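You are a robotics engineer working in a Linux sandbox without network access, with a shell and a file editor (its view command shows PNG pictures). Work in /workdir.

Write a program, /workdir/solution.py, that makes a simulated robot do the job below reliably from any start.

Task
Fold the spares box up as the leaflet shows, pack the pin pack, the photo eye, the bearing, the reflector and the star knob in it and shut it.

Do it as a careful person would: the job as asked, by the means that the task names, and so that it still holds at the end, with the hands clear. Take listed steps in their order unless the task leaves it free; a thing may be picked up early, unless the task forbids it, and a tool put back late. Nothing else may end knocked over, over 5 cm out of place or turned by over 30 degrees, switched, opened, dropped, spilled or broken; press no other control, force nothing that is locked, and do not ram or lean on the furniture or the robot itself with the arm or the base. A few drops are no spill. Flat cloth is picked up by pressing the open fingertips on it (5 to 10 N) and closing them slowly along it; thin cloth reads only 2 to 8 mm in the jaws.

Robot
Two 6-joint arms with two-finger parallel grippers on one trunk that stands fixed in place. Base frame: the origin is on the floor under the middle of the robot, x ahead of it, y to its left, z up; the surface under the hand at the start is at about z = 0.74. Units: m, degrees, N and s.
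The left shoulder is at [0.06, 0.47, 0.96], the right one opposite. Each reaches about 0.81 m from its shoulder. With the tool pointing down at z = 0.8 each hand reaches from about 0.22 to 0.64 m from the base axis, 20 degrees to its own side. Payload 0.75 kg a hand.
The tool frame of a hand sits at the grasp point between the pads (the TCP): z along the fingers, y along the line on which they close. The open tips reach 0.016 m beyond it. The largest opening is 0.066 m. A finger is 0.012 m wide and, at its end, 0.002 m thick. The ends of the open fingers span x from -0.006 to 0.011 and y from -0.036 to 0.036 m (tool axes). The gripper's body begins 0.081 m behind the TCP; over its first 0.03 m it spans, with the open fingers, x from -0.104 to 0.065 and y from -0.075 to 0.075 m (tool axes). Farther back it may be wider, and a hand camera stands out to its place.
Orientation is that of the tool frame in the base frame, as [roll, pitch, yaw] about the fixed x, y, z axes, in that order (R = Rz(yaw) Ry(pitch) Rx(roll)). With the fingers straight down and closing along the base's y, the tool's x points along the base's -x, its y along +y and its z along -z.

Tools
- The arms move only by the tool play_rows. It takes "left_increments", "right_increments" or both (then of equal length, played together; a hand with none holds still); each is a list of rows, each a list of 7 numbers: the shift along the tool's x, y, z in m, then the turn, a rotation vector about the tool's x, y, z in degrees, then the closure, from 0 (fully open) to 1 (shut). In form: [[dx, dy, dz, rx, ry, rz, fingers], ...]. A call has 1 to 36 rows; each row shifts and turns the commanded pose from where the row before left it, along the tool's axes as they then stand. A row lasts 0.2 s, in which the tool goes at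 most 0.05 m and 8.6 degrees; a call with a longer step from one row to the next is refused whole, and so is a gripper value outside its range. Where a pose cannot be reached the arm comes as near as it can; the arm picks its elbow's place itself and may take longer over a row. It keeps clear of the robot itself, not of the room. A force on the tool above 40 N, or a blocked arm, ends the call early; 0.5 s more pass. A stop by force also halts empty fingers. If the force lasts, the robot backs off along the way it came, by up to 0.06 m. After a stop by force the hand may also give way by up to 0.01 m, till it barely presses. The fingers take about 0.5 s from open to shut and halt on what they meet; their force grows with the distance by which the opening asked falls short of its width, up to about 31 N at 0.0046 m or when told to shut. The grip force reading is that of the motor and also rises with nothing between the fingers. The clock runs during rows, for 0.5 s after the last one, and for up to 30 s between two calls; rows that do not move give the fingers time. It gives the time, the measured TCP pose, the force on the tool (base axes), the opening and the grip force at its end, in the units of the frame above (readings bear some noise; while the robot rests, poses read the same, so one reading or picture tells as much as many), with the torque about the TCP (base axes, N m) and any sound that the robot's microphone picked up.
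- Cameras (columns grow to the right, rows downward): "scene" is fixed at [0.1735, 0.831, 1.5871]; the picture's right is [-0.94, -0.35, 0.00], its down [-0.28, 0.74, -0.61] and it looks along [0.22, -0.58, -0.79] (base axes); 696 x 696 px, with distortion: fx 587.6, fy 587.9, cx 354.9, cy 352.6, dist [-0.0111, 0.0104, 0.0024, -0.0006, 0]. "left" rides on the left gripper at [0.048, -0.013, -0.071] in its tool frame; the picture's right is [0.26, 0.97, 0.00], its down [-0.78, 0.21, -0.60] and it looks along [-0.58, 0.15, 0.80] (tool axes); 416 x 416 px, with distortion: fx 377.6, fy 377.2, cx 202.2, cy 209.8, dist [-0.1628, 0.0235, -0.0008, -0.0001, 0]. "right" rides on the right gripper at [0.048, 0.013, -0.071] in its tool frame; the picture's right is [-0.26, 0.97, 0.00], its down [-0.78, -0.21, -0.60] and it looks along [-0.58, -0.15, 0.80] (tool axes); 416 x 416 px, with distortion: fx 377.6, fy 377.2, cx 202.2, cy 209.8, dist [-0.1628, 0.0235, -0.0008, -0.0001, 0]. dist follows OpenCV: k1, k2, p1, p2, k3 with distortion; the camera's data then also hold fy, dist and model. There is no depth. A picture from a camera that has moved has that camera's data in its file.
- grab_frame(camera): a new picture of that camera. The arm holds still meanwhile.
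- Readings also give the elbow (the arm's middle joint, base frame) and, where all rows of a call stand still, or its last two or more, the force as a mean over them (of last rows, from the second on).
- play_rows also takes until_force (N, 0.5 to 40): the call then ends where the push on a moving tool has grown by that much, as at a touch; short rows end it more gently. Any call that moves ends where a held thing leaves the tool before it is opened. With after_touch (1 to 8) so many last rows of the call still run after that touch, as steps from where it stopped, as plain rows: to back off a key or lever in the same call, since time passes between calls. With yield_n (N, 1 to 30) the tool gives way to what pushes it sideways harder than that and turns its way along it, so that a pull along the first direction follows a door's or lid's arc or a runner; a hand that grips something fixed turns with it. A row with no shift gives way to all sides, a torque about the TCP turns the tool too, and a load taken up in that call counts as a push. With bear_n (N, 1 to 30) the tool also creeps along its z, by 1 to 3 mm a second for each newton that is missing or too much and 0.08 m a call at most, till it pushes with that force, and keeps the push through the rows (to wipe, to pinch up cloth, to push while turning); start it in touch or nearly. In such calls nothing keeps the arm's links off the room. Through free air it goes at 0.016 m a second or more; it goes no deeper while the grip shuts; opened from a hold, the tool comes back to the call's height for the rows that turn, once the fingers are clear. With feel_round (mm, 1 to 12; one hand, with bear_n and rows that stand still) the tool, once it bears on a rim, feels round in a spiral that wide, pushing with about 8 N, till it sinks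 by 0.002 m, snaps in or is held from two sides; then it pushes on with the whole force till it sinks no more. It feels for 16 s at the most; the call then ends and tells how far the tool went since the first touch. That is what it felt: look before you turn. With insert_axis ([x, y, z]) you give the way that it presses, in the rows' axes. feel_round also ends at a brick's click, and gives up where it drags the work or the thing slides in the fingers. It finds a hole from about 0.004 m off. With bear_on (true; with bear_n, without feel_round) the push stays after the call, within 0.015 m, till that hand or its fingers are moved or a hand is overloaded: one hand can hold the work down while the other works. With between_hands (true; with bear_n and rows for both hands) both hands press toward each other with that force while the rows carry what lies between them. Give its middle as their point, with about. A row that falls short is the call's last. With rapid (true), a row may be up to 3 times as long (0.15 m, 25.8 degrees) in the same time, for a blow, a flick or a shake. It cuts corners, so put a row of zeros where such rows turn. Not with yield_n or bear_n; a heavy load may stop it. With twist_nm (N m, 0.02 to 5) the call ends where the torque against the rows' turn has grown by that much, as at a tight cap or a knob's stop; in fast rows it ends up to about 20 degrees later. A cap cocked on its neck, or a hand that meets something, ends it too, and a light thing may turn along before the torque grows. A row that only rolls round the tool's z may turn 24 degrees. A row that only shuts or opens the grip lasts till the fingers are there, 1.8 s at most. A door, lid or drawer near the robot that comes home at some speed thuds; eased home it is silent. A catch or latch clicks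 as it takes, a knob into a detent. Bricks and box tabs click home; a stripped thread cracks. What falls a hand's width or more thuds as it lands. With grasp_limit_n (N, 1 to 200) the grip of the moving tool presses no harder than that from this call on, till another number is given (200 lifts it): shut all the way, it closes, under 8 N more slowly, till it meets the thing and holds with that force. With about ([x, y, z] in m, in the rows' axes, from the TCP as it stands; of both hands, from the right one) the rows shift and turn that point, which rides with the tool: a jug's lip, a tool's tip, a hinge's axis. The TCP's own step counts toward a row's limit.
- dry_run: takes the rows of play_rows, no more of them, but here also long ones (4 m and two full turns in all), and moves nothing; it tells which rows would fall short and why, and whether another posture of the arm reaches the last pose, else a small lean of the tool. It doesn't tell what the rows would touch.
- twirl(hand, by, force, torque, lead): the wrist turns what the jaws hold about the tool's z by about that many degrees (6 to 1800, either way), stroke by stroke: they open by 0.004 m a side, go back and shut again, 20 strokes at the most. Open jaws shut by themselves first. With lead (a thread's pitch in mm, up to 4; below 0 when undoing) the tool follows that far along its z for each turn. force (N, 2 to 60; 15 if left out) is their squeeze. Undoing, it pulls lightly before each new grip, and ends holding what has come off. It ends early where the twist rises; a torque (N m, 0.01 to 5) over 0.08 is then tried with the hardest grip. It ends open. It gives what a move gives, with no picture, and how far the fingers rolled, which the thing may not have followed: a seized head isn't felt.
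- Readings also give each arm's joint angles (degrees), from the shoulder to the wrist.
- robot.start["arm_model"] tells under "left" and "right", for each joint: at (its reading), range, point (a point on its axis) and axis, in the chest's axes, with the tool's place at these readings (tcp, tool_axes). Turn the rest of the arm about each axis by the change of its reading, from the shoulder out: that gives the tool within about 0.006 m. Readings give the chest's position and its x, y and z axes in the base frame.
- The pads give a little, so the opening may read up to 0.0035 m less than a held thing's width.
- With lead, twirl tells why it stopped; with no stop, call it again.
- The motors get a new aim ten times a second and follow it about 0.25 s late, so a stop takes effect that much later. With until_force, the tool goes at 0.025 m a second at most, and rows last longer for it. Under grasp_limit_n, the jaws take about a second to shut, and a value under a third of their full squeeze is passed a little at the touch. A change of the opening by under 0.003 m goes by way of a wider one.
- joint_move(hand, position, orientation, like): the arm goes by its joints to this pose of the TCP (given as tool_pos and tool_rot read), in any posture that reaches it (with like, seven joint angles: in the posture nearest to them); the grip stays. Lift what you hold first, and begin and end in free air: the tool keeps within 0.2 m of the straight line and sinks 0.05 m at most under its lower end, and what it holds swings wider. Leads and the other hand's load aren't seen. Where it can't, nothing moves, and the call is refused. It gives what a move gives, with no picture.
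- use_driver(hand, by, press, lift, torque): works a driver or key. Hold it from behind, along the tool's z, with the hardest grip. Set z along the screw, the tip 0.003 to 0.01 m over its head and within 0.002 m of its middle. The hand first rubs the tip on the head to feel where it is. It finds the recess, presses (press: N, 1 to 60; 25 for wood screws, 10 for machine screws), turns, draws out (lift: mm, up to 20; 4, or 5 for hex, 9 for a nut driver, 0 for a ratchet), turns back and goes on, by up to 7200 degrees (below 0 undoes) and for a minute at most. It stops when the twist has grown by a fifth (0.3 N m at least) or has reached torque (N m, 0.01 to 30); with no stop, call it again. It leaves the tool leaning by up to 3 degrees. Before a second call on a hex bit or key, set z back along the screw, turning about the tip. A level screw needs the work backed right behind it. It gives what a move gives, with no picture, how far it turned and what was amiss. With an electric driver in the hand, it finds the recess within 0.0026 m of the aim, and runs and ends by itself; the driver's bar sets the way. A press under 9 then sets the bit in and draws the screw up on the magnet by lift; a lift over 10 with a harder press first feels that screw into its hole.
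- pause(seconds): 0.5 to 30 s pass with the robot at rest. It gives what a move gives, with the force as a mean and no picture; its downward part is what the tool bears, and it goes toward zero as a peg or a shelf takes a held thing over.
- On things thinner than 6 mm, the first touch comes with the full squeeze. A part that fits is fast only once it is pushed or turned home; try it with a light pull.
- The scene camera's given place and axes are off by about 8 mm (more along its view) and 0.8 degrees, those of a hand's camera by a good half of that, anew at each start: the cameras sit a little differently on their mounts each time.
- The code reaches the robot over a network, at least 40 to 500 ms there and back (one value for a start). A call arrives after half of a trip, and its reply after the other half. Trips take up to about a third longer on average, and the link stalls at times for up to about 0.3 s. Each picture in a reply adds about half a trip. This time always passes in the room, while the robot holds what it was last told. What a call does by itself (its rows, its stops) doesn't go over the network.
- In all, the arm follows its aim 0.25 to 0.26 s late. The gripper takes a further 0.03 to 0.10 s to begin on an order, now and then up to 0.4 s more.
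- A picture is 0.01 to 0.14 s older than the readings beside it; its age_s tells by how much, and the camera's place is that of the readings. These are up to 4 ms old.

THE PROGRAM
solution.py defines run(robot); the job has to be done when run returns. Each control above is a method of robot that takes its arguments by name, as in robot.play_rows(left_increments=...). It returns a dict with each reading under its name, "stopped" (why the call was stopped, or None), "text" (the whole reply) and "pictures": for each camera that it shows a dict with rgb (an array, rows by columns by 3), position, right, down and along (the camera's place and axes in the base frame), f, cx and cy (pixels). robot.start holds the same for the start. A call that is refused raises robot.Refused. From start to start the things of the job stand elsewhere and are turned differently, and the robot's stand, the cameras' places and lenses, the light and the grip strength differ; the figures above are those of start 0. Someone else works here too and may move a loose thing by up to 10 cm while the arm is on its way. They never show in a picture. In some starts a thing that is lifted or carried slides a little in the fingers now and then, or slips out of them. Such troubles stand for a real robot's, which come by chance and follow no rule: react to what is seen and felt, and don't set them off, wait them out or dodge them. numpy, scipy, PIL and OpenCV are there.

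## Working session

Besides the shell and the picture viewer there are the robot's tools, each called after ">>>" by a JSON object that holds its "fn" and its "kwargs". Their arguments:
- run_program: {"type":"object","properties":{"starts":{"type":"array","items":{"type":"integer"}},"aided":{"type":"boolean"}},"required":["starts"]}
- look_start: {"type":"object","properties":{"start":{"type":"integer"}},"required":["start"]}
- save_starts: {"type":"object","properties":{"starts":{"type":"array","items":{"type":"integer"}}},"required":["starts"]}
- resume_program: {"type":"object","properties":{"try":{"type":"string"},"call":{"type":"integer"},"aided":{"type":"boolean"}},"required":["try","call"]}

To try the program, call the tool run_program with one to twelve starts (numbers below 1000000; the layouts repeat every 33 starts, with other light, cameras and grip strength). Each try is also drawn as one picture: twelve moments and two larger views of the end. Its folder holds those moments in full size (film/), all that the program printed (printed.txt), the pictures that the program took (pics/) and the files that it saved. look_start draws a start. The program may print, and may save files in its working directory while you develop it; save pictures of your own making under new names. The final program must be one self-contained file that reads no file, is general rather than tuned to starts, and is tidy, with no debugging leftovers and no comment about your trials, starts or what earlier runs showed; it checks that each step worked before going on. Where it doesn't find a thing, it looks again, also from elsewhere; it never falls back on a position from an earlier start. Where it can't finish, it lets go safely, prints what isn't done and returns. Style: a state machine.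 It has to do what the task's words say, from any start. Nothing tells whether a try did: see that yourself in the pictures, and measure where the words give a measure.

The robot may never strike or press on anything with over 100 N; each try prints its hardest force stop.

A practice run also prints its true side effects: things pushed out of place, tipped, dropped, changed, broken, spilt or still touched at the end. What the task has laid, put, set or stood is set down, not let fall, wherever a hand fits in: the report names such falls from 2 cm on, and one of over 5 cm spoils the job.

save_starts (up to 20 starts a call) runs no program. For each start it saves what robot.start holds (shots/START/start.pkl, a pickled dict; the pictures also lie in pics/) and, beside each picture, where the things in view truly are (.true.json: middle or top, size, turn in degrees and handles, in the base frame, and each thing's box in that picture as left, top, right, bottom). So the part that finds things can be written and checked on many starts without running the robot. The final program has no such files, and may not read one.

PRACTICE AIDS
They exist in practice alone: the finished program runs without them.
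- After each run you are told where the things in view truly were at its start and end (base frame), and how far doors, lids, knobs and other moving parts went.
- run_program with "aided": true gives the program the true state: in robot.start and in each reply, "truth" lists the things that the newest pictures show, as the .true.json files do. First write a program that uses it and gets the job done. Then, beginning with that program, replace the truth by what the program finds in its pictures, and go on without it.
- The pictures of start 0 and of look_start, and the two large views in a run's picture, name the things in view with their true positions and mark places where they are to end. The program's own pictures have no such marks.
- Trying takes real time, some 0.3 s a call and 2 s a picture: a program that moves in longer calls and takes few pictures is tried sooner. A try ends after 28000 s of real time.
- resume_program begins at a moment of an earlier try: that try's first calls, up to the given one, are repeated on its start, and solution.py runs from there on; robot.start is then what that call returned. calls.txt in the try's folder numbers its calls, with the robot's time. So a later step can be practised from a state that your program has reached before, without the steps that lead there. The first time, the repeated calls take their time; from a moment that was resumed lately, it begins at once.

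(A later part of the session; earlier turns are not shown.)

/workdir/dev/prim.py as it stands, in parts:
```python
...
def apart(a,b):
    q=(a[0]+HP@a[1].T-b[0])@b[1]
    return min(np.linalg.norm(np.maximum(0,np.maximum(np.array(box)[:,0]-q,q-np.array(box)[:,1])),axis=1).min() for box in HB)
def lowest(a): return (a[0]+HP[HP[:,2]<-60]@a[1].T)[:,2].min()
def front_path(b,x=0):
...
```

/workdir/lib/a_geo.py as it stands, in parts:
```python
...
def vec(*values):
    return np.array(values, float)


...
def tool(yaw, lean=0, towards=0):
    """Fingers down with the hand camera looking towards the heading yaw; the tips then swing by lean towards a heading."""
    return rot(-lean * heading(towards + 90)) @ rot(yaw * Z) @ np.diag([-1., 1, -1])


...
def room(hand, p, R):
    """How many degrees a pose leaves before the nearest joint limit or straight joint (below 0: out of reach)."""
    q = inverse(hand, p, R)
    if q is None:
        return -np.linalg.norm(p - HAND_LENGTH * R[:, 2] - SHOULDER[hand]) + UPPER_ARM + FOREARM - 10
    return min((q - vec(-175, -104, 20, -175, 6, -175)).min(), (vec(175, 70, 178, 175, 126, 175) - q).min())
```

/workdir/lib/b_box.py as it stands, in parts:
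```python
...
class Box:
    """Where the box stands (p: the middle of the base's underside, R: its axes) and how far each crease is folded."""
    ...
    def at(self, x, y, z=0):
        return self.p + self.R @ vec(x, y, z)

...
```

```bash
cd /workdir && cat lib/d_est.py lib/e_arm.py
```

```text
# ---------------------------------------------------------------- what is known of the arms, the cameras and the box

OFFSET = {'left': slice(0, 6), 'right': slice(18, 24)}
PLAY = {'left': slice(6, 12), 'right': slice(24, 30)}
MOUNT = {'left': slice(12, 18), 'right': slice(30, 36), 'scene': slice(36, 42)}
STAND, FOLDS = slice(42, 48), slice(48, 62)
OFFSET_SPREAD, PLAY_SPREAD = vec(0.8, 0.4, 0.5, 2.5, 1.5, 2), vec(0.08, 0.08, 0.1, 0.25, 0.25, 0.2)


def read_pose(readings, hand):
    R = Rotation.from_euler('xyz', readings[hand + '_tool_rot'], degrees=True).as_matrix()
    return from_metres(readings[hand + '_tool_pos']) + TIP_BEYOND_TCP * R[:, 2], R


class Belief:
    """A Kalman filter over the joints' offsets and play, the cameras' mounts, the box's place and its creases."""

    def __init__(self, start):
        arm = np.r_[OFFSET_SPREAD, PLAY_SPREAD, 4, 4, 4, 0.4, 0.4, 0.4]
        self.x = np.zeros(FOLDS.stop)
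        self.P = np.diag(np.r_[arm, arm, 7, 7, 9, 0.7, 0.7, 0.7, 10, 10, 0.1, 0.05, 0.05, 3, np.full(len(CREASES), 0.2)] ** 2)
        self.level = np.eye(3)
        self.seat = {}
        for hand in HANDS:
            p, R = read_pose(start, hand)
            view = View(hand, start['pictures'][hand])
            self.seat[hand] = (view.p - p) @ R, R.T @ view.R

    def copy(self):
        twin = copy.copy(self)
        twin.x, twin.P = self.x.copy(), self.P.copy()
        return twin

    @property
    def box(self):
        stand = self.x[STAND]
        return Box(stand[:3], rot(stand[3:] * (1, 1, 0)) @ rot(stand[5] * Z), dict(zip(CREASES, self.x[FOLDS])))

    def offsets(self, hand):
        return self.x[OFFSET[hand]] + self.x[PLAY[hand]]

    def reset(self, where, mean, spread):
        self.x[where] = mean
        self.P[where, :] = self.P[:, where] = 0
        index = np.arange(len(self.x))[where]
        self.P[index, index] = np.square(spread)

    def expect_box(self, p=None, yaw=None, shift=5.0, turn=2.0, tilt=0.3):
        """The box may have moved: take it to stand about here, on the table."""
        p = self.box.p if p is None else p
        yaw = self.x[STAND][5] if yaw is None else yaw
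        self.reset(STAND, [p[0], p[1], 0, 0, 0, yaw], [shift, shift, 0.1 + tilt, tilt, tilt, turn])

    def expect_fold(self, name, angle=None, spread=5.0):
        index = FOLDS.start + CREASES.index(name)
        self.reset(index, self.x[index] if angle is None else angle, spread)

    def adopt(self, view):
        """Notes the joint readings behind a new picture."""
        view.given = view.p, view.R
        if view.camera in HANDS:
            at, axes = self.seat[view.camera]
            R = view.R @ axes.T
            view.joints = inverse(view.camera, view.p - R @ at, R)
            self.reset(PLAY[view.camera], 0, PLAY_SPREAD)
        self.place(view)
        return view

    def place(self, view):
        """Puts a view's camera where it is believed to have been."""
        mount = self.x[MOUNT[view.camera]]
        if view.camera == 'scene':
            view.p, view.R = view.given[0] + mount[:3], rot(mount[3:]) @ view.given[1]
        else:
            at, axes = self.seat[view.camera]
            view.chain = chain(view.camera, view.joints + self.offsets(view.camera))
            p, R = view.chain[2:]
            view.p, view.R = p + R @ (at + mount[:3]), R @ rot(mount[3:]) @ axes

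    def camera_columns(self, view, points, slopes, on_hand=False):
        """How the state moves fixed points (or points that ride on the hand) across a picture."""
        J = np.zeros((len(points), len(self.x)))
        mount = -rigid_columns(slopes, points, view.p)
        if view.camera in HANDS:
            pivots, axes, _, R = view.chain
            mount = np.c_[mount[:, :3] @ R, mount[:, 3:] @ R]
            if not on_hand:
                turns = np.radians(np.cross(points[:, None] - pivots, slopes[:, None]))
                J[:, OFFSET[view.camera]] = J[:, PLAY[view.camera]] = -(turns * axes).sum(2)
        J[:, MOUNT[view.camera]] = mount
        return J

    def rim_columns(self, view, points, across, panel):
        box = self.box
        slopes = pixel_slopes(view, points, across)
        J = self.camera_columns(view, points, slopes)
        J[:, STAND] = rigid_columns(slopes, points, box.p)
        frames = box.frames()
        for k, name in enumerate(CREASES):
            (R, t), (_, at, out, _) = frames[name], PANELS[name]
            turn = np.radians(np.cross(points - t - R @ vec(*at, 0), slopes)) @ R @ vec(out[1], -out[0], 0)
            J[:, FOLDS.start + k] = turn * CARRIES[panel, k]
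        return J

    def observe(self, J, miss, spread):
        gain = self.P @ J.T @ np.linalg.inv(J @ self.P @ J.T + np.eye(len(J)) * spread ** 2)
        self.x += gain @ miss
        self.P -= gain @ J @ self.P

    def fit_fingertips(self, view, opening):
        """Finds the camera's shift on its mount from the corners of the open fingertips; tells whether they were seen."""
        p, R = view.chain[2:]
        m = -MIRROR[view.camera]
        corners = np.array([p + R @ vec(7.5, side * m * (opening / 2 + 1), 0) for side in (-1, 1)])
        window = np.stack(np.meshgrid(*[np.arange(-55, 55, 0.5)] * 2), -1)
        misses = []
        for uv, way in zip(view.project(corners), (unit((0.8 * m, -0.6)), unit((-0.15 * m, -1)))):
            light = sample(view.soft.sum(2), window + uv)
            _, labels, stats, _ = cv2.connectedComponentsWithStats((light < np.percentile(light, [3, 60]).mean()).astype(np.uint8))
            finger = window[labels == 1 + stats[1:, cv2.CC_STAT_AREA].argmax()]
            misses.append(finger[finger @ way > (finger @ way).max() - 0.4].mean(0))
        points, across = np.repeat(corners, 2, 0), np.tile(np.eye(2), (2, 1))
        J = self.camera_columns(view, points, pixel_slopes(view, points, across), on_hand=True)
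        miss = np.ravel(misses)
        if miss @ np.linalg.solve(J @ self.P @ J.T + np.eye(4) * 4, miss) > 22:
            return False
        self.observe(J, miss, 2.0)
        self.place(view)
        return True

    def fit(self, views, widest=40):
        """Fits the box's borders to the views; gives the counts of border points that match and that do not."""
        prior, weight = self.x.copy(), np.linalg.inv(self.P)
        for limit in [r for r in (40, 30, 20, 14, 9, 6, 4) if r <= widest] + [3, 3]:
            rows, misses, scales, tried = [], [], [], 0
            for view in views:
                self.place(view)
                points, uv, across, panel = visible_rim(self.box, view)
                if len(points) == 0:
                    continue
                J = self.rim_columns(view, points, across, panel)
                doubt = np.sqrt(np.einsum('ij,jk,ik->i', J, self.P, J))
                reach = np.clip(2.5 * doubt, 3, limit)
                offset, found, hidden = find_borders(view, uv, across, reach)
                tried += (found | ~hidden).sum()
                rows.append(J[found]), misses.append(offset[found]), scales.append(np.maximum(reach[found] / 5, 0.7))
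            if not rows:
                return 0, 0
            J, miss, scale = np.concatenate(rows), np.concatenate(misses), np.concatenate(scales)
            step = np.zeros(len(prior))
            for soften in (3, 2, 1, 1):
                w = 1 / (1 + ((miss - J @ step) / (soften * scale)) ** 2) / (3 * scale) ** 2
                H = J.T @ (J * w[:, None]) + weight
                step = np.linalg.solve(H, J.T @ (w * miss) - weight @ (self.x - prior))
            self.x += step
        self.P = np.linalg.inv(H)
        self.surprise = (self.x - prior) @ weight @ (self.x - prior)
        for view in views:
            self.place(view)
        matched = int((np.abs(miss - J @ step) < 1.5).sum())
        return matched, int(tried - matched)


# ---------------------------------------------------------------- moving the arms

WIDEST, LEAST_CHANGE = 66.0, 3.3
JOINT_GIVE = vec(0.73, 0.22, 0.25, 1.05, 0.7, 4.0)  # degrees for each newton metre


class Trouble(Exception):
    """A step cannot be done as planned."""


def trailing(q, way):
    """How far each joint's aim must lead for the joint to rest at q after moving the given way (-1 to 1)."""
    upper, fore = sin(q[1] + BEND), sin(q[1] + q[2])
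    high = vec(0.3, -0.3 - 0.3 * upper, 0.05, 0.25, 0.2, 0.3)
    low = vec(-0.28, -0.39 - 1.25 * upper - 0.79 * fore, -0.85, -0.05, -0.05, -0.25)
    return (high + low) / 2 + way * (high - low) / 2


def to(p=None, R=None, gap=None, push=None):
    """A waypoint: place and axes of the fingertips, gap between them, force to exert. None keeps what was before."""
    return p, R, gap, None if push is None else np.zeros(3) + push


def raised(hand, p, R, height):
    """The pose lifted to at least a height, and drawn in as far as the arm's length then asks."""
    p = vec(p[0], p[1], max(p[2], height))
    for _ in range(10):
        if room(hand, p, R) < 0.5:
            p = p + 5 * unit((SHOULDER[hand] - p) * (1, 1, 0))
    return p, R


class Arm:
    """Turns true fingertip poses into rows, allowing for the joints' offsets, friction and give."""

    def __init__(self, rig, hand):
        self.rig, self.hand = rig, hand
        self.way, self.push = np.zeros(6), np.zeros(3)
        self.gap = self.order = min(self.opening, WIDEST)
        self.settle()

    @property
    def joints(self):
        return inverse(self.hand, *read_pose(self.rig.readings, self.hand))

    @property
    def pose(self):
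        return forward(self.hand, self.joints + self.rig.belief.offsets(self.hand))

    @property
    def opening(self):
        return self.rig.readings[self.hand + '_opening'] * 1000

    @property
    def squeeze(self):
        return self.rig.readings[self.hand + '_finger_force']

    @property
    def force(self):
        return np.array(self.rig.readings[self.hand + '_contact_force'])

    def settle(self):
        """In free air: takes the arm's aim to be the one that leaves it where it now rests."""
        self.goal = self.joints
        self.aim = forward(self.hand, self.goal + trailing(self.goal, self.way))
        self.p, self.R = self.pose

    def halt(self):
        """After a stop the robot aims where it stands."""
        self.goal, self.aim, self.push = self.joints, read_pose(self.rig.readings, self.hand), np.zeros(3)
        self.p, self.R = self.pose

    def solve(self, p, R):
        if room(self.hand, p, R) < 0:
            raise Trouble(f'the {self.hand} hand cannot reach {p.round()}')
        return inverse(self.hand, p, R) - self.rig.belief.offsets(self.hand)

    def steps(self, waypoints, stride, turn):
        p, R, gap, push = self.p, self.R, self.gap, self.push
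        steps = []
        for waypoint in waypoints:
            p1, R1, gap1, push1 = (old if new is None else new for old, new in zip((p, R, gap, push), waypoint))
            swing = rotvec(R.T @ R1)
            need = max(np.linalg.norm(p1 - p) / stride, np.linalg.norm(swing) / turn, np.linalg.norm(push1 - push) / 4)
            count = max(1, int(np.ceil(need - 1e-6)))
            steps += [(p + (p1 - p) * t, R @ rot(swing * t), gap + (gap1 - gap) * t, push + (push1 - push) * t)
                      for t in np.arange(1, count + 1) / count]
            p, R, gap, push = p1, R1, gap1, push1
        return steps

    def orders(self, gaps):
        """The gripper's orders for a run of gaps: it answers a small change by opening first, so changes are pooled."""
        orders = [gaps[-1]]
        for gap in gaps[-2::-1]:
            orders.append(gap if abs(gap - orders[-1]) > LEAST_CHANGE else orders[-1])
        return [self.order if abs(order - self.order) <= LEAST_CHANGE else order for order in orders[::-1]]

    def row(self, step, order):
        q = self.solve(*step[:2])
        load = np.degrees(jacobian(self.hand, q)[0]).T @ step[3] / 1000
        loaded = min(1, np.linalg.norm(step[3]) / 8)
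        self.way = np.clip(self.way + (q - self.goal) / 0.08, -1, 1)
        way = (1 - loaded) * self.way + loaded * 0.6 * np.clip(load / 2, -1, 1)
        p, R = forward(self.hand, q + JOINT_GIVE * load + trailing(q, way))
        p0, R0 = self.aim
        shift = (p - TIP_BEYOND_TCP * R[:, 2] - p0 + TIP_BEYOND_TCP * R0[:, 2]) @ R0
        turn = rotvec(R0.T @ R)
        shift, turn = shift * min(1, 49.5 / (np.linalg.norm(shift) + 1e-9)), turn * min(1, 8.5 / (np.linalg.norm(turn) + 1e-9))
        R = R0 @ rot(turn)
        self.goal, self.aim = q, (p0 + R0 @ shift + TIP_BEYOND_TCP * (R - R0)[:, 2], R)
        self.p, self.R, self.gap, self.push = step
        self.order = order
        return [float(v) for v in (*shift / 1000, *turn, np.clip(1 - order / WIDEST, 0, 1))]


class Rig:
    """The robot: both arms, the cameras and the belief that ties them to the box."""

    def __init__(self, robot):
        self.robot, self.readings = robot, robot.start
        self.belief = Belief(robot.start)
        self.arm = {hand: Arm(self, hand) for hand in HANDS}

    def move(self, stride=25.0, turn=6.0, free=False, **moves):
        """Leads the named hands through their waypoints together; tells whether they went all the way."""
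        options = {key: moves.pop(key) for key in list(moves) if key not in HANDS}
        paths = {hand: self.arm[hand].steps(waypoints, stride, turn) for hand, waypoints in moves.items()}
        length = max(map(len, paths.values()))
        for hand, path in paths.items():
            path += [path[-1]] * (length - len(path))
            for step in path:
                self.arm[hand].solve(*step[:2])
            paths[hand] = list(zip(path, self.arm[hand].orders([step[2] for step in path])))
        for first in range(0, length, 36):
            rows = {hand + '_increments': [self.arm[hand].row(*step) for step in path[first:first + 36]]
                    for hand, path in paths.items()}
            self.readings = self.robot.play_rows(**rows, **options)
            if self.readings['stopped'] or 'out of reach' in self.readings['text']:
                for hand in paths:
                    self.arm[hand].halt()
                return False
        if free:
            for hand in paths:
                self.arm[hand].settle()
        return True

    def travel(self, hand, p, R, gap=None, height=90.0):
        """Through free air: up to a height, across by the joints and down again."""
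        arm = self.arm[hand]
        ends = [inverse(hand, *raised(hand, at, axes, height)) for at, axes in ((arm.p, arm.R), (p, R))]
        count = int(np.abs(ends[1] - ends[0]).max() / 7) + 1
        across = [forward(hand, ends[0] + (ends[1] - ends[0]) * t) for t in np.linspace(0, 1, count + 1)]
        floor = min(across[0][0][2], across[-1][0][2])
        across = [to(*raised(hand, at, axes, floor)) for at, axes in across]
        if not self.move(**{hand: across[:1] + [to(*across[0][:2], gap, 0)] + across[1:] + [to(p, R)]}, stride=40, turn=8, free=True):
            raise Trouble(f'the {hand} arm was stopped on its way: {self.readings["stopped"]}')

    def aimed(self, hand, target, distance, azimuth, elevation, spin=0):
        """The fingertips' pose at which the hand camera looks at a target, along a heading and downwards."""
        along = cos(elevation) * heading(azimuth) - sin(elevation) * Z
        right = heading(azimuth + 90)
        at, axes = self.belief.seat[hand]
        R = rot(spin * along) @ np.c_[right, np.cross(along, right), along] @ axes.T
        return target - distance * along - R @ at, R

    def picture(self, camera):
        return self.belief.adopt(View(camera, self.robot.grab_frame(camera=camera)['pictures'][camera]))
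```

```bash
cd /workdir && cat lib/f_fold.py lib/x_dev.py dev/prim.py dev/e21.py
```

```text
# ---------------------------------------------------------------- folding a flap that lies on the table, with one hand

class Crease:
    """The upright plane across a crease whose parent panel lies on the table: u points outwards, z up.

    The inner finger stands on the parent and the outer finger works the flap. Roll swings the tips outwards.
    """

    def __init__(self, box, hand, name, along):
        parent, at, out, outline = PANELS[name]
        self.length = (np.subtract(outline, at) @ out).max()
        R, t = box.frames()[parent]
        self.origin = (t + R @ (vec(*at, 0) + along * vec(-out[1], out[0], 0))) * (1, 1, 0)
        self.heading = bearing(R @ vec(*out, 0))
        facing = bearing(self.origin - SHOULDER[hand])
        self.side = 1 if abs(wrap(self.heading - 90 - facing)) < 90 else -1
        self.pitch = 0

    def point(self, u, z):
        return self.origin + u * heading(self.heading) + z * Z

    def axes(self, roll):
        return tool(self.heading - 90 * self.side, roll, self.heading) @ rot(self.pitch * max(0, roll) / 42 * Y)

    def force(self, inwards, down):
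        return -inwards * heading(self.heading) - down * Z

    def inner(self, u, z, roll, width, gap=None, push=None):
        """The waypoint that puts the inner finger's tip at (u, z)."""
        tip = self.point(u + width / 2 * cos(roll), z + width / 2 * sin(roll))
        return to(tip, self.axes(roll), width if gap is None else gap, push)

    def outer(self, u, z, roll, width, push=None):
        return self.inner(u - width * cos(roll), z - width * sin(roll), roll, width, None, push)

    def skin(self, fold, radius=None):
        """(u, z) of the flap's outer face, at its edge or at a radius."""
        radius = self.length if radius is None else radius
        return vec(radius * cos(fold) + CARD / 2 * sin(fold), CARD / 2 + radius * sin(fold) - CARD / 2 * cos(fold))

    def contact(self, inside, fold, roll):
        """The gap at which the outer finger meets the flap, and how far above its tip the flap's edge then is."""
        u, z = self.skin(fold) + (inside, -CARD)
        width, depth = u * cos(roll) + z * sin(roll), z * cos(roll) - u * sin(roll)
        if fold - roll > 90:
            width = (inside * sin(fold) + CARD / 2) / sin(fold - roll)
        return width, depth

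    def rolling(self, inside, fold, roll, rolls):
        """The folds that the flap passes when its edge sticks to the rolling outer finger."""
        folds = np.arange(0.0, 135, 0.25)
        depth = self.contact(inside, fold, roll)[1]
        return [folds[np.argmin([abs(self.contact(inside, f, r)[1] - depth) for f in folds])] for r in rolls]


import pickle
np.set_printoptions(precision=1,suppress=True,linewidth=200)
TN={'left side':'side-','right side':'side+','left front ear':'front ear-','right front ear':'front ear+','left back ear':'back ear-','right back ear':'back ear+','front wall':'front','wall top':'top','inner wall':'inner','back wall':'back','lid':'lid','left lid wing':'wing-','right lid wing':'wing+','lid flap':'flap'}
PARTN=('pin pack','photo eye','bearing','reflector','star knob')
class Spy:
    def __init__(s,robot): s.r=robot; s.start=robot.start; s.Refused=robot.Refused; s.log=[]; s.parts={}; s.last=robot.start; s.tag=''; s.fold=dict.fromkeys(CREASES,0.0); s.box=None; s.n=0; s.note(robot.start); s.belief=None
    def note(s,r):
        s.seen={}
        for t in r.get('truth',[]):
            if t['name'] in PARTN: s.parts[t['name']]=t
            if t['name']=='spares box': s.box=t
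            elif t['name'][11:] in TN: s.seen[TN[t['name'][11:]]]=t['now']
        s.fold.update(s.seen)
    def __getattr__(s,name):
        def call(**kw):
            r=getattr(s.r,name)(**kw); s.n+=1
            if name=='grab_frame':
                s.note(r); c=kw['camera']
                s.log.append(dict(tag=s.tag,cam=c,pic=r['pictures'][c],n=s.n,last={k:v for k,v in s.last.items() if k not in('pictures','text','truth')},truth={t['name']:t for t in r.get('truth',[])},belief=(s.belief.x.copy(),s.belief.P.copy(),s.belief.seat) if s.belief else None))
            else:
                s.last=r
                for l in r['text'].split('\n'):
                    if l and not l.startswith(('time:','left_','right_','chest','stops so')) and 'joints allow' not in l: print(f'  MSG#{s.n}',l[:200])
            return r
        return call
def tell(g,tag,cam='scene',hands=()):
    s=g.robot; s.tag=tag; v=g.picture(cam); b=s.box
    t=''.join(f" | {h[0]} p{g.belief.box.local(g.arm[h].pose[0])} o{g.arm[h].opening:.1f} f{g.arm[h].squeeze:.0f} F{g.arm[h].force.round().astype(int)}" for h in hands)
    print(f"#{s.n} {tag}: {[round(c*1000) for c in b['centre']]} y{b['yaw']:.0f} t{b['tilt']}",' '.join(f'{k}={a:.1f}' for k,a in s.seen.items() if abs(a)>1)+t)
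    return v
def truebox(g):
    b=g.robot.box; return Box(np.r_[from_metres(b['centre'])[:2],0],rot(b['yaw']*Z),g.robot.fold)
REST={'left':(vec(60,760,220),tool(80)),'right':(vec(330,-330,230),tool(0))}
def rest(g,h,height=90): g.travel(h,*REST[h],66,height)
def calibrate(g,hands=HANDS):
    B=g.belief
    for h in hands:
        g.picture('scene'); t=truebox(g); B.expect_box(t.p,t.yaw,1,0.5,0.05); [B.expect_fold(k,a,0.5) for k,a in g.robot.fold.items()]
        T=t.at(0,-70 if abs(t.yaw)<90 or h=='left' else 200); az=bearing(T-SHOULDER[h]); first=True
        opts=[(d,g.aimed(h,T,d,az+da,el,spin)) for d in (230,300,380,460) for da in (0,-30,30,-60,60) for el in (60,45,33) for spin in (0,-40,40,-80,80)]
        opts=[(d,o,inverse(h,*o)[3:]) for d,o in opts if room(h,*o)>10 and 240<o[0][0]<520 and o[0][2]>90 and -o[1][2,2]>cos(40) and abs(inverse(h,*o)[5])<100]; used=[]
        for k in range(3):
            d,(p,R),q=max(opts,key=lambda o:-o[0]/4+(min(np.linalg.norm(o[2]-u) for u in used) if used else -abs(o[2][2])-abs(o[2][0]))); used.append(q)
            g.travel(h,p,R); g.robot.tag='cal'; v=g.picture(h)
            if first: ok=B.fit_fingertips(v,66)
            best=None
            for d in ([(0,0),(3,0),(-3,0),(0,2),(0,-2)] if first else [(0,0)]):
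                c=B.copy(); c.x[OFFSET[h]][3:5]+=d; m=c.fit([v])
                if best is None or m[0]-m[1]>best[0][0]-best[0][1]: best=(m,c)
                if m[0]>5*m[1]: break
            B.x,B.P=best[1].x,best[1].P; first=False; g.arm[h].settle()
            print('cal',h,p,ok,best[0],B.x[OFFSET[h]],B.x[MOUNT[h]][:3])
        rest(g,h)
def check(g,name,**extra):
    g.readings=g.robot.pause(seconds=0.5); s=g.robot; B=g.belief
    st=dict(n=s.n,B=dict(B.__dict__),arms={h:{k:v for k,v in a.__dict__.items() if k!='rig'} for h,a in g.arm.items()},fold=s.fold,box=s.box,extra=extra)
    pickle.dump(st,open(f'ck_{name}.pkl','wb')); print(f'CHECK {name} at call {s.n}')
def run(robot):
    spy=Spy(robot)
    if RESUME:
        import base64; st=pickle.loads(base64.b64decode(RESUME))
        g=Rig.__new__(Rig); g.robot=spy; g.readings=robot.start; g.belief=Belief.__new__(Belief); g.belief.__dict__=st['B']; g.arm={}
        for h,d in st['arms'].items(): a=g.arm[h]=Arm.__new__(Arm); a.__dict__=d; a.rig=g
        spy.fold,spy.box,spy.n={**dict.fromkeys(CREASES,0.0),**st["fold"]},st['box'],st['n']; g.extra=st['extra']
    else: g=Rig(spy)
    spy.belief=g.belief
    try: main(g)
    finally: pickle.dump(spy.log,open('log.pkl','wb'))
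def look(g,h,shift=3,turn=1):
    g.belief.expect_box(shift=shift,turn=turn); g.robot.tag='look'; v=g.picture(h)
    for k,a in g.robot.fold.items(): g.belief.expect_fold(k,a,0.5)
    return g.belief.fit([v])
def look(g,*cams):
    B=g.belief; g.robot.tag='look'; vs=[g.picture(c) for c in cams]; t=truebox(g)
    B.expect_box(t.p,t.yaw,1,0.6)
    for k,a in g.robot.fold.items(): B.expect_fold(k,a,0.5)
    return B.fit(vs)
LEVEL=-1.7
def crease_of(g,h,name,along):
    c=Crease(g.belief.box,h,'top' if name=='inner' else name,along)
    if name=='inner': c.length=50.5
    def score(pitch):
        c.pitch=pitch; return min(12,min(room(h,*c.inner(-25,3,r,50)[:2]) for r in range(0,45,6)))-abs(pitch)/20
    c.pitch=max((0,10,-10,20,-20),key=score)
    return c
def foldof(g,name):
    f=g.robot.fold
    return f['top']+0.87*f['inner'] if name=='inner' else f[name]
def approach(g,h,name,along,inside,roll):
    a=g.arm[h]; fold=foldof(g,name); c=crease_of(g,h,name,along); top=c.length*sin(min(fold,90))
    w=c.inner(-inside,max(70,top+40),roll,66); g.travel(h,*w[:3],height=70)
    look(g,h,'scene'); c=crease_of(g,h,name,along)
    g.move(**{h:[c.inner(-inside,top+10,roll,66)]},free=True); m=look(g,h)
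    return crease_of(g,h,name,along)
def pin(g,h,name,along,inside,r0,P):
    c=approach(g,h,name,along,inside,r0)
    g.move(**{h:[c.inner(-inside,6,r0,66)]}); g.move(**{h:[c.inner(-inside,3,r0,66),to(push=-P*Z)]},stride=4); return c
def unpin(g,h,c,r,P):
    a=g.arm[h]; w=a.opening; u=(a.pose[0]-c.origin)@heading(c.heading)-w/2*cos(r)
    g.move(**{h:[c.inner(u,3,r,w,a.gap,-0.8*P*Z)]}); a.gap=w
    g.move(**{h:[c.inner(u,3,r*(1-t),w+(66-w)*t) for t in np.linspace(0,1,max(3,int((66-w)/6)))[1:]]+[to(),to(push=0),c.inner(u,70,0,66)]},free=True,turn=8)
def stroke(g,h,name,along,P=21,H=3,top=42):
    a=g.arm[h]; fold=foldof(g,name); c=crease_of(g,h,name,along)
    r0=-1.7 if fold<5 else -1; inside=min(63.5-c.skin(fold)[0],42); c=pin(g,h,name,along,inside,r0,P)
    tq=lambda: np.array(g.readings[h+'_wrist_torque'])@heading(c.heading+90)
    if fold<3:
        while tq()>0.1 and r0>-6: r0-=0.7; g.move(**{h:[c.inner(-inside,3,r0,66)]})
    while tq()<0.4 and r0<2: r0+=0.4; g.move(**{h:[c.inner(-inside,3,r0,66)]})
    if fold<5: top=r0+27*c.length/63
    rs=np.linspace(r0,top,9)[1:]; log=f'{name} {fold:.0f} r{r0:.1f}'; w=c.contact(inside,fold,r0)[0]
    if fold<31:
        last=c.contact(inside,c.rolling(inside,fold,r0,rs)[-1],top)[0]-10
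        g.move(**{h:[c.inner(-inside,3,r0,w,last),to(),to()]},grasp_limit_n=16.5 if fold<5 else 11); log+=f' o{a.opening:.1f} f{a.squeeze:.0f} F{np.linalg.norm(a.force):.0f}'
        inside+=np.clip(a.opening+1.5-w,-3,3); fs=c.rolling(inside,fold,r0,rs)
        path=[c.inner(-inside,3,r,c.contact(inside,f,r)[0]-1.5,last,c.force(H*min(1,(r+3)/12),P)) for f,r in zip(fs,rs)]
    else:
        fs=np.interp(rs,[r0,top],[fold+10,135]); ws=[c.contact(inside,f,r)[0] for f,r in zip(fs,rs)]
        path=[c.inner(-inside,3,r0,w-2,w-6),to(),to()]+[c.inner(-inside,3,r,w,w-2,c.force(H,P)) for w,r in zip(ws,rs)]
    g.move(**{h:path},turn=1.5 if fold<5 else 2.7,grasp_limit_n=16.5 if fold<5 else 11); g.robot.tag=name; g.picture(h); log+=f' |{foldof(g,name):.0f}/{fs[-1]:.0f} {a.opening-c.contact(inside,fs[-1],top)[0]:.1f} f{a.squeeze:.0f} F{np.linalg.norm(a.force):.0f}'
    if fold<5: g.readings=g.robot.pause(seconds=3)
    unpin(g,h,c,top,P); g.picture(h); print(log,f'-> {foldof(g,name):.0f}',[round(c*1000) for c in g.robot.box['centre'][:2]])
def flatten(g,h,name,along,P=20,hold=0,last=172):
    a=g.arm[h]; fold=foldof(g,name); c=crease_of(g,h,name,along)
    inside=min(63-c.skin(fold)[0],c.length+4); c=pin(g,h,name,along,inside,0,P)
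    fs=np.linspace(fold,last,15); rs=np.interp(fs,[fold,115,150,172],[0,40,40,15])
    path=[c.inner(-inside,3,r,min(66,c.contact(inside,f,r)[0]),None,c.force(np.interp(f,[fold,100,135,160],[0,4,4,0]),P)) for f,r in zip(fs,rs)]
    g.move(**{h:path},turn=3,grasp_limit_n=25); g.picture(h); log=f'{name} {fold:.0f} flat {foldof(g,name):.0f} o{a.opening:.0f}/{a.gap:.0f} f{a.squeeze:.0f} F{np.linalg.norm(a.force):.0f}'
    if hold: g.readings=g.robot.pause(seconds=hold)
    g.move(**{h:[c.inner(-inside,3,r,min(66,c.contact(inside,f,r)[0]),None,-P*Z) for f,r in ((140,28),(110,20),(85,5))]+[c.inner(-inside,3,0,66,66,0),c.inner(-inside,70,0,66)]},free=True)
    g.picture(h); print(log,f'-> {foldof(g,name):.0f}',[round(c*1000) for c in g.robot.box['centre'][:2]])
def crease(g,h,name,along=0,**kw):
    for k in range(7):
        if g.robot.fold[name]>(58 if name[0]=='s' else 48): return flatten(g,h,name,along,**kw)
        stroke(g,h,name,along)

def grasp(h,p,yaws):
    opts=[]
    az=bearing(p-SHOULDER[h])
    for y in yaws:
        for pitch in range(-50,51,10):
            for roll in (0,-8,8):
                R=tool(y)@rot(pitch*Y)@rot(roll*X); m=min(room(h,p,R),room(h,p+50*Z,R))
                if pitch>-35 or True: opts.append((min(m,10)-abs(pitch)/10-abs(roll)/3-abs(wrap(y-az))/100,y,R))
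    return max(opts,key=lambda o:o[0])
def shift_part(g,h,name,dest):
    t=g.robot.parts[name]; p=from_metres(t['centre']); p[2]=4; a=g.arm[h]
    yaws=[t['yaw'],t['yaw']+180] if name not in('bearing','star knob') else [bearing(p-SHOULDER[h])]
    _,y,R=grasp(h,p,yaws); g.travel(h,p+50*Z,R,66); g.move(**{h:[to(p)]},stride=12); g.move(**{h:[to(gap=0),to(),to()]},grasp_limit_n=15)
    R2=max([rot((d-y)*Z)@R for d in (90,-90)],key=lambda R:room(h,dest,R))
    g.travel(h,dest+15*Z,R2,None,50); g.move(**{h:[to(dest+5*Z)]},stride=4); g.move(**{h:[to(gap=66),to(),to(),to(dest+60*Z)]},free=True)
def carry(g,h,name,along,dest,yaw):
    a=g.arm[h]; look(g,'scene'); c=Crease(g.belief.box,h,name,along); f=g.robot.fold[name]
    w=to(c.point(*c.skin(f,20)-(1.5,0)),c.axes(f-90)); g.travel(h,w[0]-45*w[1][:,2],w[1],40); look(g,h)
    c=Crease(g.belief.box,h,name,along); w=to(c.point(*c.skin(f,20)-(1.5,0)),c.axes(f-90))
    g.move(**{h:[w]},stride=10); g.move(**{h:[to(gap=0),to(),to()]},grasp_limit_n=200); b=g.belief.box; path=[]
    for t in np.linspace(0,1,12):
        T=rot(t*wrap(yaw-b.yaw)*Z); path.append(to(b.p+t*(dest-b.p)+T@(w[0]-b.p)+5*Z,T@w[1]))
    g.move(**{h:path+[to(path[-1][0]-5*Z)]},stride=15,turn=4); g.move(**{h:[to(gap=40),to(),to(),to(a.p-60*a.R[:,2])]},free=True); tell(g,'carried',h)
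def press_at(g,h,x,y,R,P=15,z=3):
    b=g.belief.box; p=b.at(x,y,z); R=b.R@R
    g.travel(h,p+50*Z,R,0); g.move(**{h:[to(p+4*Z)]},stride=12); g.move(**{h:[to(p),to(push=-P*Z)]},stride=4)
def let_go(g,h):
    a=g.arm[h]; g.move(**{h:[to(push=0),to(a.p+80*Z)]},free=True)
def ear(g,h,end,s,rho=36,z=20,last=158):
    a=g.arm[h]; mark='+' if s>0 else '-'; name=f"{'back' if end>0 else 'front'} ear{mark}"
    def pose(e,side,pitch,up=0):
        R,t=g.belief.box.but({'side'+mark:side,name:e}).frames()[name]
        tz=-s*X; tx=end*s*Y
        return t+R@vec(s*(86.5+z+up),end*(76+rho),0),R@np.c_[tx,np.cross(tz,tx),tz]@rot(pitch*Y)
    es=np.linspace(g.robot.fold[name],last,22); side=85
    pitch=max(range(-20,21,5),key=lambda k:min(12,min(room(h,*pose(e,side,k,u)) for e in es for u in (0,)))-abs(k)/10)
    now=lambda up: pose(g.robot.fold[name],g.robot.fold['side'+mark],pitch,up)
    g.travel(h,*now(45),30); look(g,h)
    g.move(**{h:[to(*now(30)),to(*now(0))]},stride=10,free=True); g.move(**{h:[to(gap=0),to(),to()]},grasp_limit_n=200)
    path=[to(*pose(e,side,pitch)) for e in es]
    g.move(**{h:path[:11]},turn=8); tell(g,name+f' half pitch {pitch}',h,[h])
    g.move(**{h:path[11:]},turn=8); tell(g,name+' full',h,[h])
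    g.move(**{h:[to(*pose(e,side,pitch)) for e in np.linspace(last,92,10)]+[to(gap=24),to(),to(),to(*pose(92,side,pitch,45))]},turn=8,stride=12,free=True); tell(g,'released',h)
HB=[((-12,12),(-30,30),(-97,-40)),((-8,10),(-20,20),(-40,0)),((-25,25),(-75,75),(-135,-97)),((-104,-25),(-27,27),(-150,-100)),((25,65),(-32,32),(-110,-73)),((-35,35),(-35,35),(-230,-135))]
HP=np.concatenate([np.stack(np.meshgrid(*[np.linspace(a,b,int((b-a)/15)+2) for a,b in box]),-1).reshape(-1,3) for box in HB])
def apart(a,b):
    q=(a[0]+HP@a[1].T-b[0])@b[1]
    return min(np.linalg.norm(np.maximum(0,np.maximum(np.array(box)[:,0]-q,q-np.array(box)[:,1])),axis=1).min() for box in HB)
def lowest(a): return (a[0]+HP[HP[:,2]<-60]@a[1].T)[:,2].min()
def front_path(b,x=0):
    def W(y,z,lean,gap): 
        return to(b.at(x,y-gap/2*cos(lean),z-gap/2*sin(lean)),b.R@tool(0,lean,90),gap)
    rise=[W(-79-r*cos(a),1.5+r*sin(a),l,0) for r,a,l in ((104,1,36),(90,1,36),(85,7,36),(80,14,38),(77,25,40),(77,37,40),(77,50,37),(77,63,32),(77,76,26),(77,88,20))]
    over=[]; flat=Box(np.zeros(3),np.eye(3))
    for T in range(20,181,16):
        p=flat.but({'front':90,'top':T/2,'inner':T/2}).on('inner',0,-131-26,-1.5); lean=np.interp(T,[110,170],[20,0])
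        over.append(W(p[1],p[2],lean,max(0,(p[1]+np.interp(T,[100,150],[85,81]))/cos(lean))))
    return rise,over
def front(g):
    h='right'; a=g.arm[h]; rise,over=front_path(g.belief.box)
    g.travel(h,rise[0][0]+40*Z,rise[0][1],0); look(g,h); rise,over=front_path(g.belief.box)
    print('apart',min(apart(w[:2],(g.arm['left'].p,g.arm['left'].R)) for w in rise+over),'lowest',min(lowest(w[:2]) for w in rise+over))
    g.move(right=[to(rise[0][0]+10*Z),rise[0]],stride=8,free=True)
    for tag,ws in (('enter',rise[1:2]),('14',rise[2:4]),('37',rise[4:6]),('88',rise[6:]),('T52',over[:3]),('T100',over[3:6]),('T148',over[6:9]),('T180',over[9:])):
        g.move(right=ws,stride=5,turn=4,grasp_limit_n=200); tell(g,tag,h,[h])
    g.move(right=[to(gap=0),to(),to()]); tell(g,'squeezed',h,[h])
    g.move(right=[to(push=-10*Z),to(),to()]); tell(g,'pressed',h,[h])
    g.move(right=[to(push=0),to(gap=40),to(),to(),to(a.p+60*Z)],free=True); tell(g,'released',h)
def main(g):
    let_go(g,'left'); rest(g,'left')
    for k in range(3):
        if foldof(g,'inner')<7: stroke(g,'right','inner',0)
    rest(g,'right'); look(g,'scene'); press_at(g,'left',-30,25,tool(0,25,-90),18); check(g,'lifted'); front(g); rest(g,'right'); let_go(g,'left'); rest(g,'left'); tell(g,'front'); check(g,'front')
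```

```bash
cd /workdir && ls start0/pics pics | head -20; ls runs/044_start31 runs/044_start31/film; cat tmp/fake.py tmp/mont.py tmp/ld.py; cat runs/044_start31/printed.txt
```

```text
pics:

start0/pics:
000_left.json
000_left.png
000_right.json
000_right.png
000_scene.json
000_scene.png
runs/044_start31:
calls.txt
ck_ears.pkl
film
film.png
log.pkl
pics
printed.txt
solution.py

runs/044_start31/film:
00_571s.png
01_571s.png
02_572s.png
03_572s.png
04_572s.png
05_603s.png
06_603s.png
07_625s.png
08_625s.png
09_625s.png
10_626s.png
11_626s.png
"""dry run of solution.py with an ideal robot: catches python errors and reach problems. usage: fake.py START"""
import pickle,sys,copy,numpy as np,json
from scipy.spatial.transform import Rotation as Ro
class Fake:
    class Refused(Exception): pass
    def __init__(s,n):
        s.start=pickle.load(open(f'/workdir/shots/{n}/start.pkl','rb')); s.r={k:v for k,v in s.start.items() if k not in('pictures','arm_model')}
        s.truth=json.load(open(f'/workdir/shots/{n}/pics/000_scene.true.json'))['things']; s.start['truth']=s.truth; s.rows=0
        s.seat={}
        for h in('left','right'):
            R=s.R(h); P=s.start['pictures'][h]; s.seat[h]={k:R.T@(np.array(P[k])-(np.array(s.r[h+'_tool_pos']) if k=='position' else 0)) for k in('position','right','down','along')}
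    def R(s,h): return Ro.from_euler('xyz',s.r[h+'_tool_rot'],degrees=True).as_matrix()
    def out(s): return dict(s.r,stopped=None,text='',pictures={},truth=s.truth)
    def play_rows(s,**kw):
        for h in('left','right'):
            for row in kw.get(h+'_increments',[]):
                assert np.all(np.isfinite(row))
                R=s.R(h); s.r[h+'_tool_pos']=list(np.array(s.r[h+'_tool_pos'])+R@row[:3]); s.r[h+'_tool_rot']=list(Ro.from_matrix(R@Ro.from_rotvec(row[3:6],degrees=True).as_matrix()).as_euler('xyz',degrees=True)); s.r[h+'_opening']=0.066*(1-row[6]); s.rows+=1
        return s.out()
    def pause(s,**kw): return s.out()
    dry_run=pause
    def grab_frame(s,camera):
        P=dict(s.start['pictures'][camera])
        if camera!='scene':
            R=s.R(camera)
            for k,v in s.seat[camera].items(): P[k]=list(R@v+(np.array(s.r[camera+'_tool_pos']) if k=='position' else 0))
            P['rgb']=np.full_like(P['rgb'],128); P['rgb'][::2,::2]=100
        return dict(s.out(),pictures={camera:P})
if __name__=='__main__':
    import os; os.chdir('/tmp'); G={}; exec(compile(open('/workdir/solution.py').read(),'solution.py','exec'),G)
    G['Belief'].fit=lambda s,v,**k:(100,0); G['Belief'].fit_fingertips=lambda s,v,o:True
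    for n in sys.argv[1:]:
        f=Fake(int(n))
        if G['RESUME']:
            import base64; st=pickle.loads(base64.b64decode(G['RESUME']))
            for h,a in st['arms'].items():
                p,R=a['aim']; f.r[h+'_tool_pos']=G['to_metres'](p-16*R[:,2]); f.r[h+'_tool_rot']=list(Ro.from_matrix(R).as_euler('xyz',degrees=True))
            f.truth=[t for t in f.truth if not t['name'].startswith('spares box')]; f.start=dict(f.out(),pictures=f.start['pictures'])
        print('== start',n); G['run'](f); print('rows',f.rows)
import pickle,sys,numpy as np
from PIL import Image, ImageDraw
def mont(ims,labels,cols=4,size=416,out='/workdir/tmp/a.png'):
    rows=(len(ims)+cols-1)//cols
    o=Image.new('RGB',(size*min(cols,len(ims)),size*rows))
    for i,(a,l) in enumerate(zip(ims,labels)):
        a=Image.fromarray(a).resize((size,size),Image.LANCZOS); ImageDraw.Draw(a).text((4,4),l,fill=(255,255,0),font_size=15); o.paste(a,(size*(i%cols),size*(i//cols)))
    o.save(out)
if __name__=='__main__':
    L=pickle.load(open(sys.argv[1]+'/log.pkl','rb')); cams=sys.argv[2].split(','); cols=int(sys.argv[3]) if len(sys.argv)>3 else 4
    size=int(sys.argv[4]) if len(sys.argv)>4 else 400
    S=[(i,e) for i,e in enumerate(L) if e['cam'] in cams or str(i) in cams]
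    if len(sys.argv)>5:
        x,y,w=map(int,sys.argv[5].split(','))
        cut=lambda e: e['pic']['rgb'][y:y+w,x:x+w] if e['cam']=='scene' else e['pic']['rgb']
    else: cut=lambda e: e['pic']['rgb']
    mont([cut(e) for i,e in S],[f"{i} {e['cam'][0]} {e['tag']}" for i,e in S],cols,size)
import pickle,glob,sys,time
for f in sorted(glob.glob('/workdir/lib/[a-w]_*.py')): exec(compile(open(f).read(),f,'exec'))
np.set_printoptions(precision=1,suppress=True,linewidth=200)
from PIL import Image
sys.path.insert(0,'/workdir/tmp')
from mont import mont
def draw(view,box,scale=2):
    im=cv2.resize(view.rgb,None,fx=scale,fy=scale,interpolation=cv2.INTER_CUBIC)
    P,uv,n,pa=visible_rim(box,view)
    for a in uv: cv2.circle(im,tuple(np.round((a+.5)*scale-.5).astype(int)),1,(255,0,255),-1)
    return im
def readpose(last,h):
    R=Rotation.from_euler('xyz',last[h+'_tool_rot'],degrees=True).as_matrix(); return from_metres(last[h+'_tool_pos'])+16*R[:,2],R
def fitcam(view,box,sp=8,sr=4,reaches=(40,40,30,20,20,12,8,5,3,3)):
    tot=np.zeros(6); W=np.diag(1/np.r_[[sp]*3,[sr]*3]**2); piv=view.p+view.R[:,2]*95
    for r in reaches:
        P,uv,n,pa=visible_rim(box,view)
        if len(P)<5: return 0,0,np.eye(6)*99
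        off,ok,hid=find_borders(view,uv,n,r)
        J=-rigid_columns(pixel_slopes(view,P,n),P,piv); d=np.zeros(6)
        for k in range(4):
            s=max(r/5,.6); w=ok/(1+((off-J@d)/s)**2)/s**2/4
            H=J.T@(J*w[:,None])+W; d=np.linalg.solve(H,J.T@(w*off)-W@tot)
        tot+=d; D=rot(d[3:]); view.p=piv+d[:3]+D@(view.p-piv); view.R=D@view.R; piv=piv+d[:3]
    good=ok&(abs(off)<1.2)
    return good.sum(),good.sum()/max(1,(~hid).sum()),np.linalg.inv(H)
#489 front ear+ half pitch 10: [367, 11, 742] y0 t0 front ear+=71.0 wing-=99.0 side+=84.6 back ear+=-6.6 flap=99.9 side-=78.2 | r p[ 54.9 -86.8  23.8] o2.0 f28 F[2 1 0]
#491 front ear+ full: [367, 11, 741] y0 t0 front ear+=149.4 side+=79.8 wing-=99.0 back ear+=-6.6 flap=99.9 side-=78.2 | r p[ 72.4 -44.3  22.4] o3.2 f28 F[12 11 -2]
#493 released: [367, 11, 742] y0 t0 front ear+=78.0 wing-=99.0 side+=83.3 back ear+=-6.6 flap=99.9 side-=78.2
#499 front ear- half pitch 0: [367, 11, 742] y0 t0 front ear-=74.9 wing-=98.9 side-=85.4 back ear+=-6.6 flap=99.9 front ear+=78.0 | r p[-55.3 -84.4  25.6] o2.0 f29 F[ -6 -10   7]
#501 front ear- full: [367, 11, 741] y0 t0 front ear-=148.8 side-=84.3 wing-=98.9 wing+=100.3 back ear+=-6.6 flap=99.9 front ear+=78.0 side+=83.3 | r p[-71.1 -46.1  24. ] o3.2 f28 F[ -7 -14  10]
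#503 released: [367, 11, 742] y0 t0 front ear-=78.0 wing-=98.9 side-=79.1 back ear+=-6.6 flap=99.9
#505 ears: [367, 11, 742] y0 t0 wing-=98.9 wing+=100.3 back ear+=-6.6 flap=99.9 side-=79.1 side+=83.3
CHECK ears at call 506
```

View /workdir/start0/pics/000_scene.png

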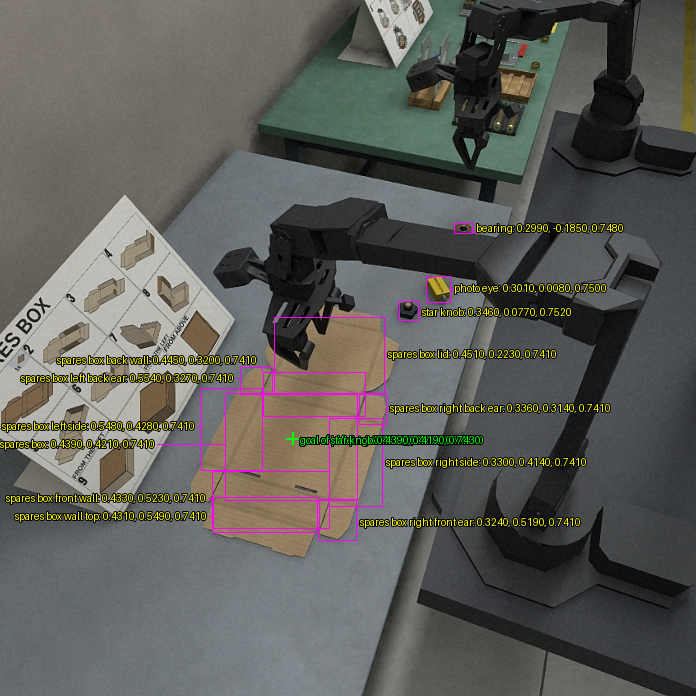

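```bash
cd /workdir && cat > tmp/t3.py <<'E'
exec(open('/workdir/tmp/ld.py').read()); exec(open('/workdir/dev/prim.py').read())
b=Box(vec(367,11,0),np.eye(3)); rise,over=front_path(b)
print([round(room('right',*w[:2])) for w in rise+over])
for x,y in ((-30,25),(0,25),(-30,35),(0,35),(30,25)):
  for yaw in (0,-45,-90,45):
    for lean in (25,35,45):
        R=tool(yaw,lean,-90); p=b.at(x,y,3)
        print(x,y,yaw,lean,round(room('left',p,R)),round(min(apart(w[:2],(p,R)) for w in rise+over)),round(lowest((p,R))))
E
python tmp/t3.py
```

```text
[26, 25, 25, 27, 28, 28, 27, 27, 31, 36, 36, 36, 35, 35, 34, 33, 33, 31, 29, 26, 26]
-30 25 0 25 22 0 52
-30 25 0 35 18 20 39
-30 25 0 45 24 41 19
-30 25 -45 25 22 0 40
-30 25 -45 35 18 8 23
-30 25 -45 45 24 31 6
-30 25 -90 25 22 0 42
-30 25 -90 35 18 0 26
-30 25 -90 45 24 23 9
-30 25 45 25 22 6 53
-30 25 45 35 18 24 32
-30 25 45 45 24 43 8
0 25 0 25 25 0 52
0 25 0 35 21 20 39
0 25 0 45 25 41 19
0 25 -45 25 25 8 40
0 25 -45 35 21 24 23
0 25 -45 45 25 43 6
0 25 -90 25 25 0 42
0 25 -90 35 21 0 26
0 25 -90 45 25 23 9
0 25 45 25 25 4 53
0 25 45 35 21 18 32
0 25 45 45 25 32 8
-30 35 0 25 21 9 52
-30 35 0 35 19 30 39
-30 35 0 45 25 51 19
-30 35 -45 25 21 0 40
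-30 35 -45 35 19 18 23
-30 35 -45 45 25 41 6
-30 35 -90 25 21 0 42
-30 35 -90 35 19 8 26
-30 35 -90 45 25 33 9
-30 35 45 25 21 14 53
-30 35 45 35 19 34 32
-30 35 45 45 25 50 8
0 35 0 25 25 9 52
0 35 0 35 21 30 39
0 35 0 45 26 51 19
0 35 -45 25 25 15 40
0 35 -45 35 21 32 23
0 35 -45 45 26 51 6
0 35 -90 25 25 0 42
0 35 -90 35 21 8 26
0 35 -90 45 26 33 9
0 35 45 25 25 12 53
0 35 45 35 21 26 32
0 35 45 45 26 41 8
30 25 0 25 26 0 52
30 25 0 35 25 20 39
30 25 0 45 25 41 19
30 25 -45 25 26 6 40
30 25 -45 35 25 24 23
30 25 -45 45 25 45 6
30 25 -90 25 26 0 42
30 25 -90 35 25 0 26
30 25 -90 45 25 23 9
30 25 45 25 26 6 53
30 25 45 35 25 19 32
30 25 45 45 25 33 8
```

```bash
cd /workdir && sed -i "s/press_at(g,'left',-30,25,tool(0,25,-90),18)/press_at(g,'left',0,25,tool(0,35,-90),18)/" dev/e21.py && ./mk e21.py 044_start31/ck_ears && python tmp/fake.py 31 | tail -3
```

```text
#618 front: [367, 11, 742] y0 t0 
CHECK front at call 619
rows 459
```

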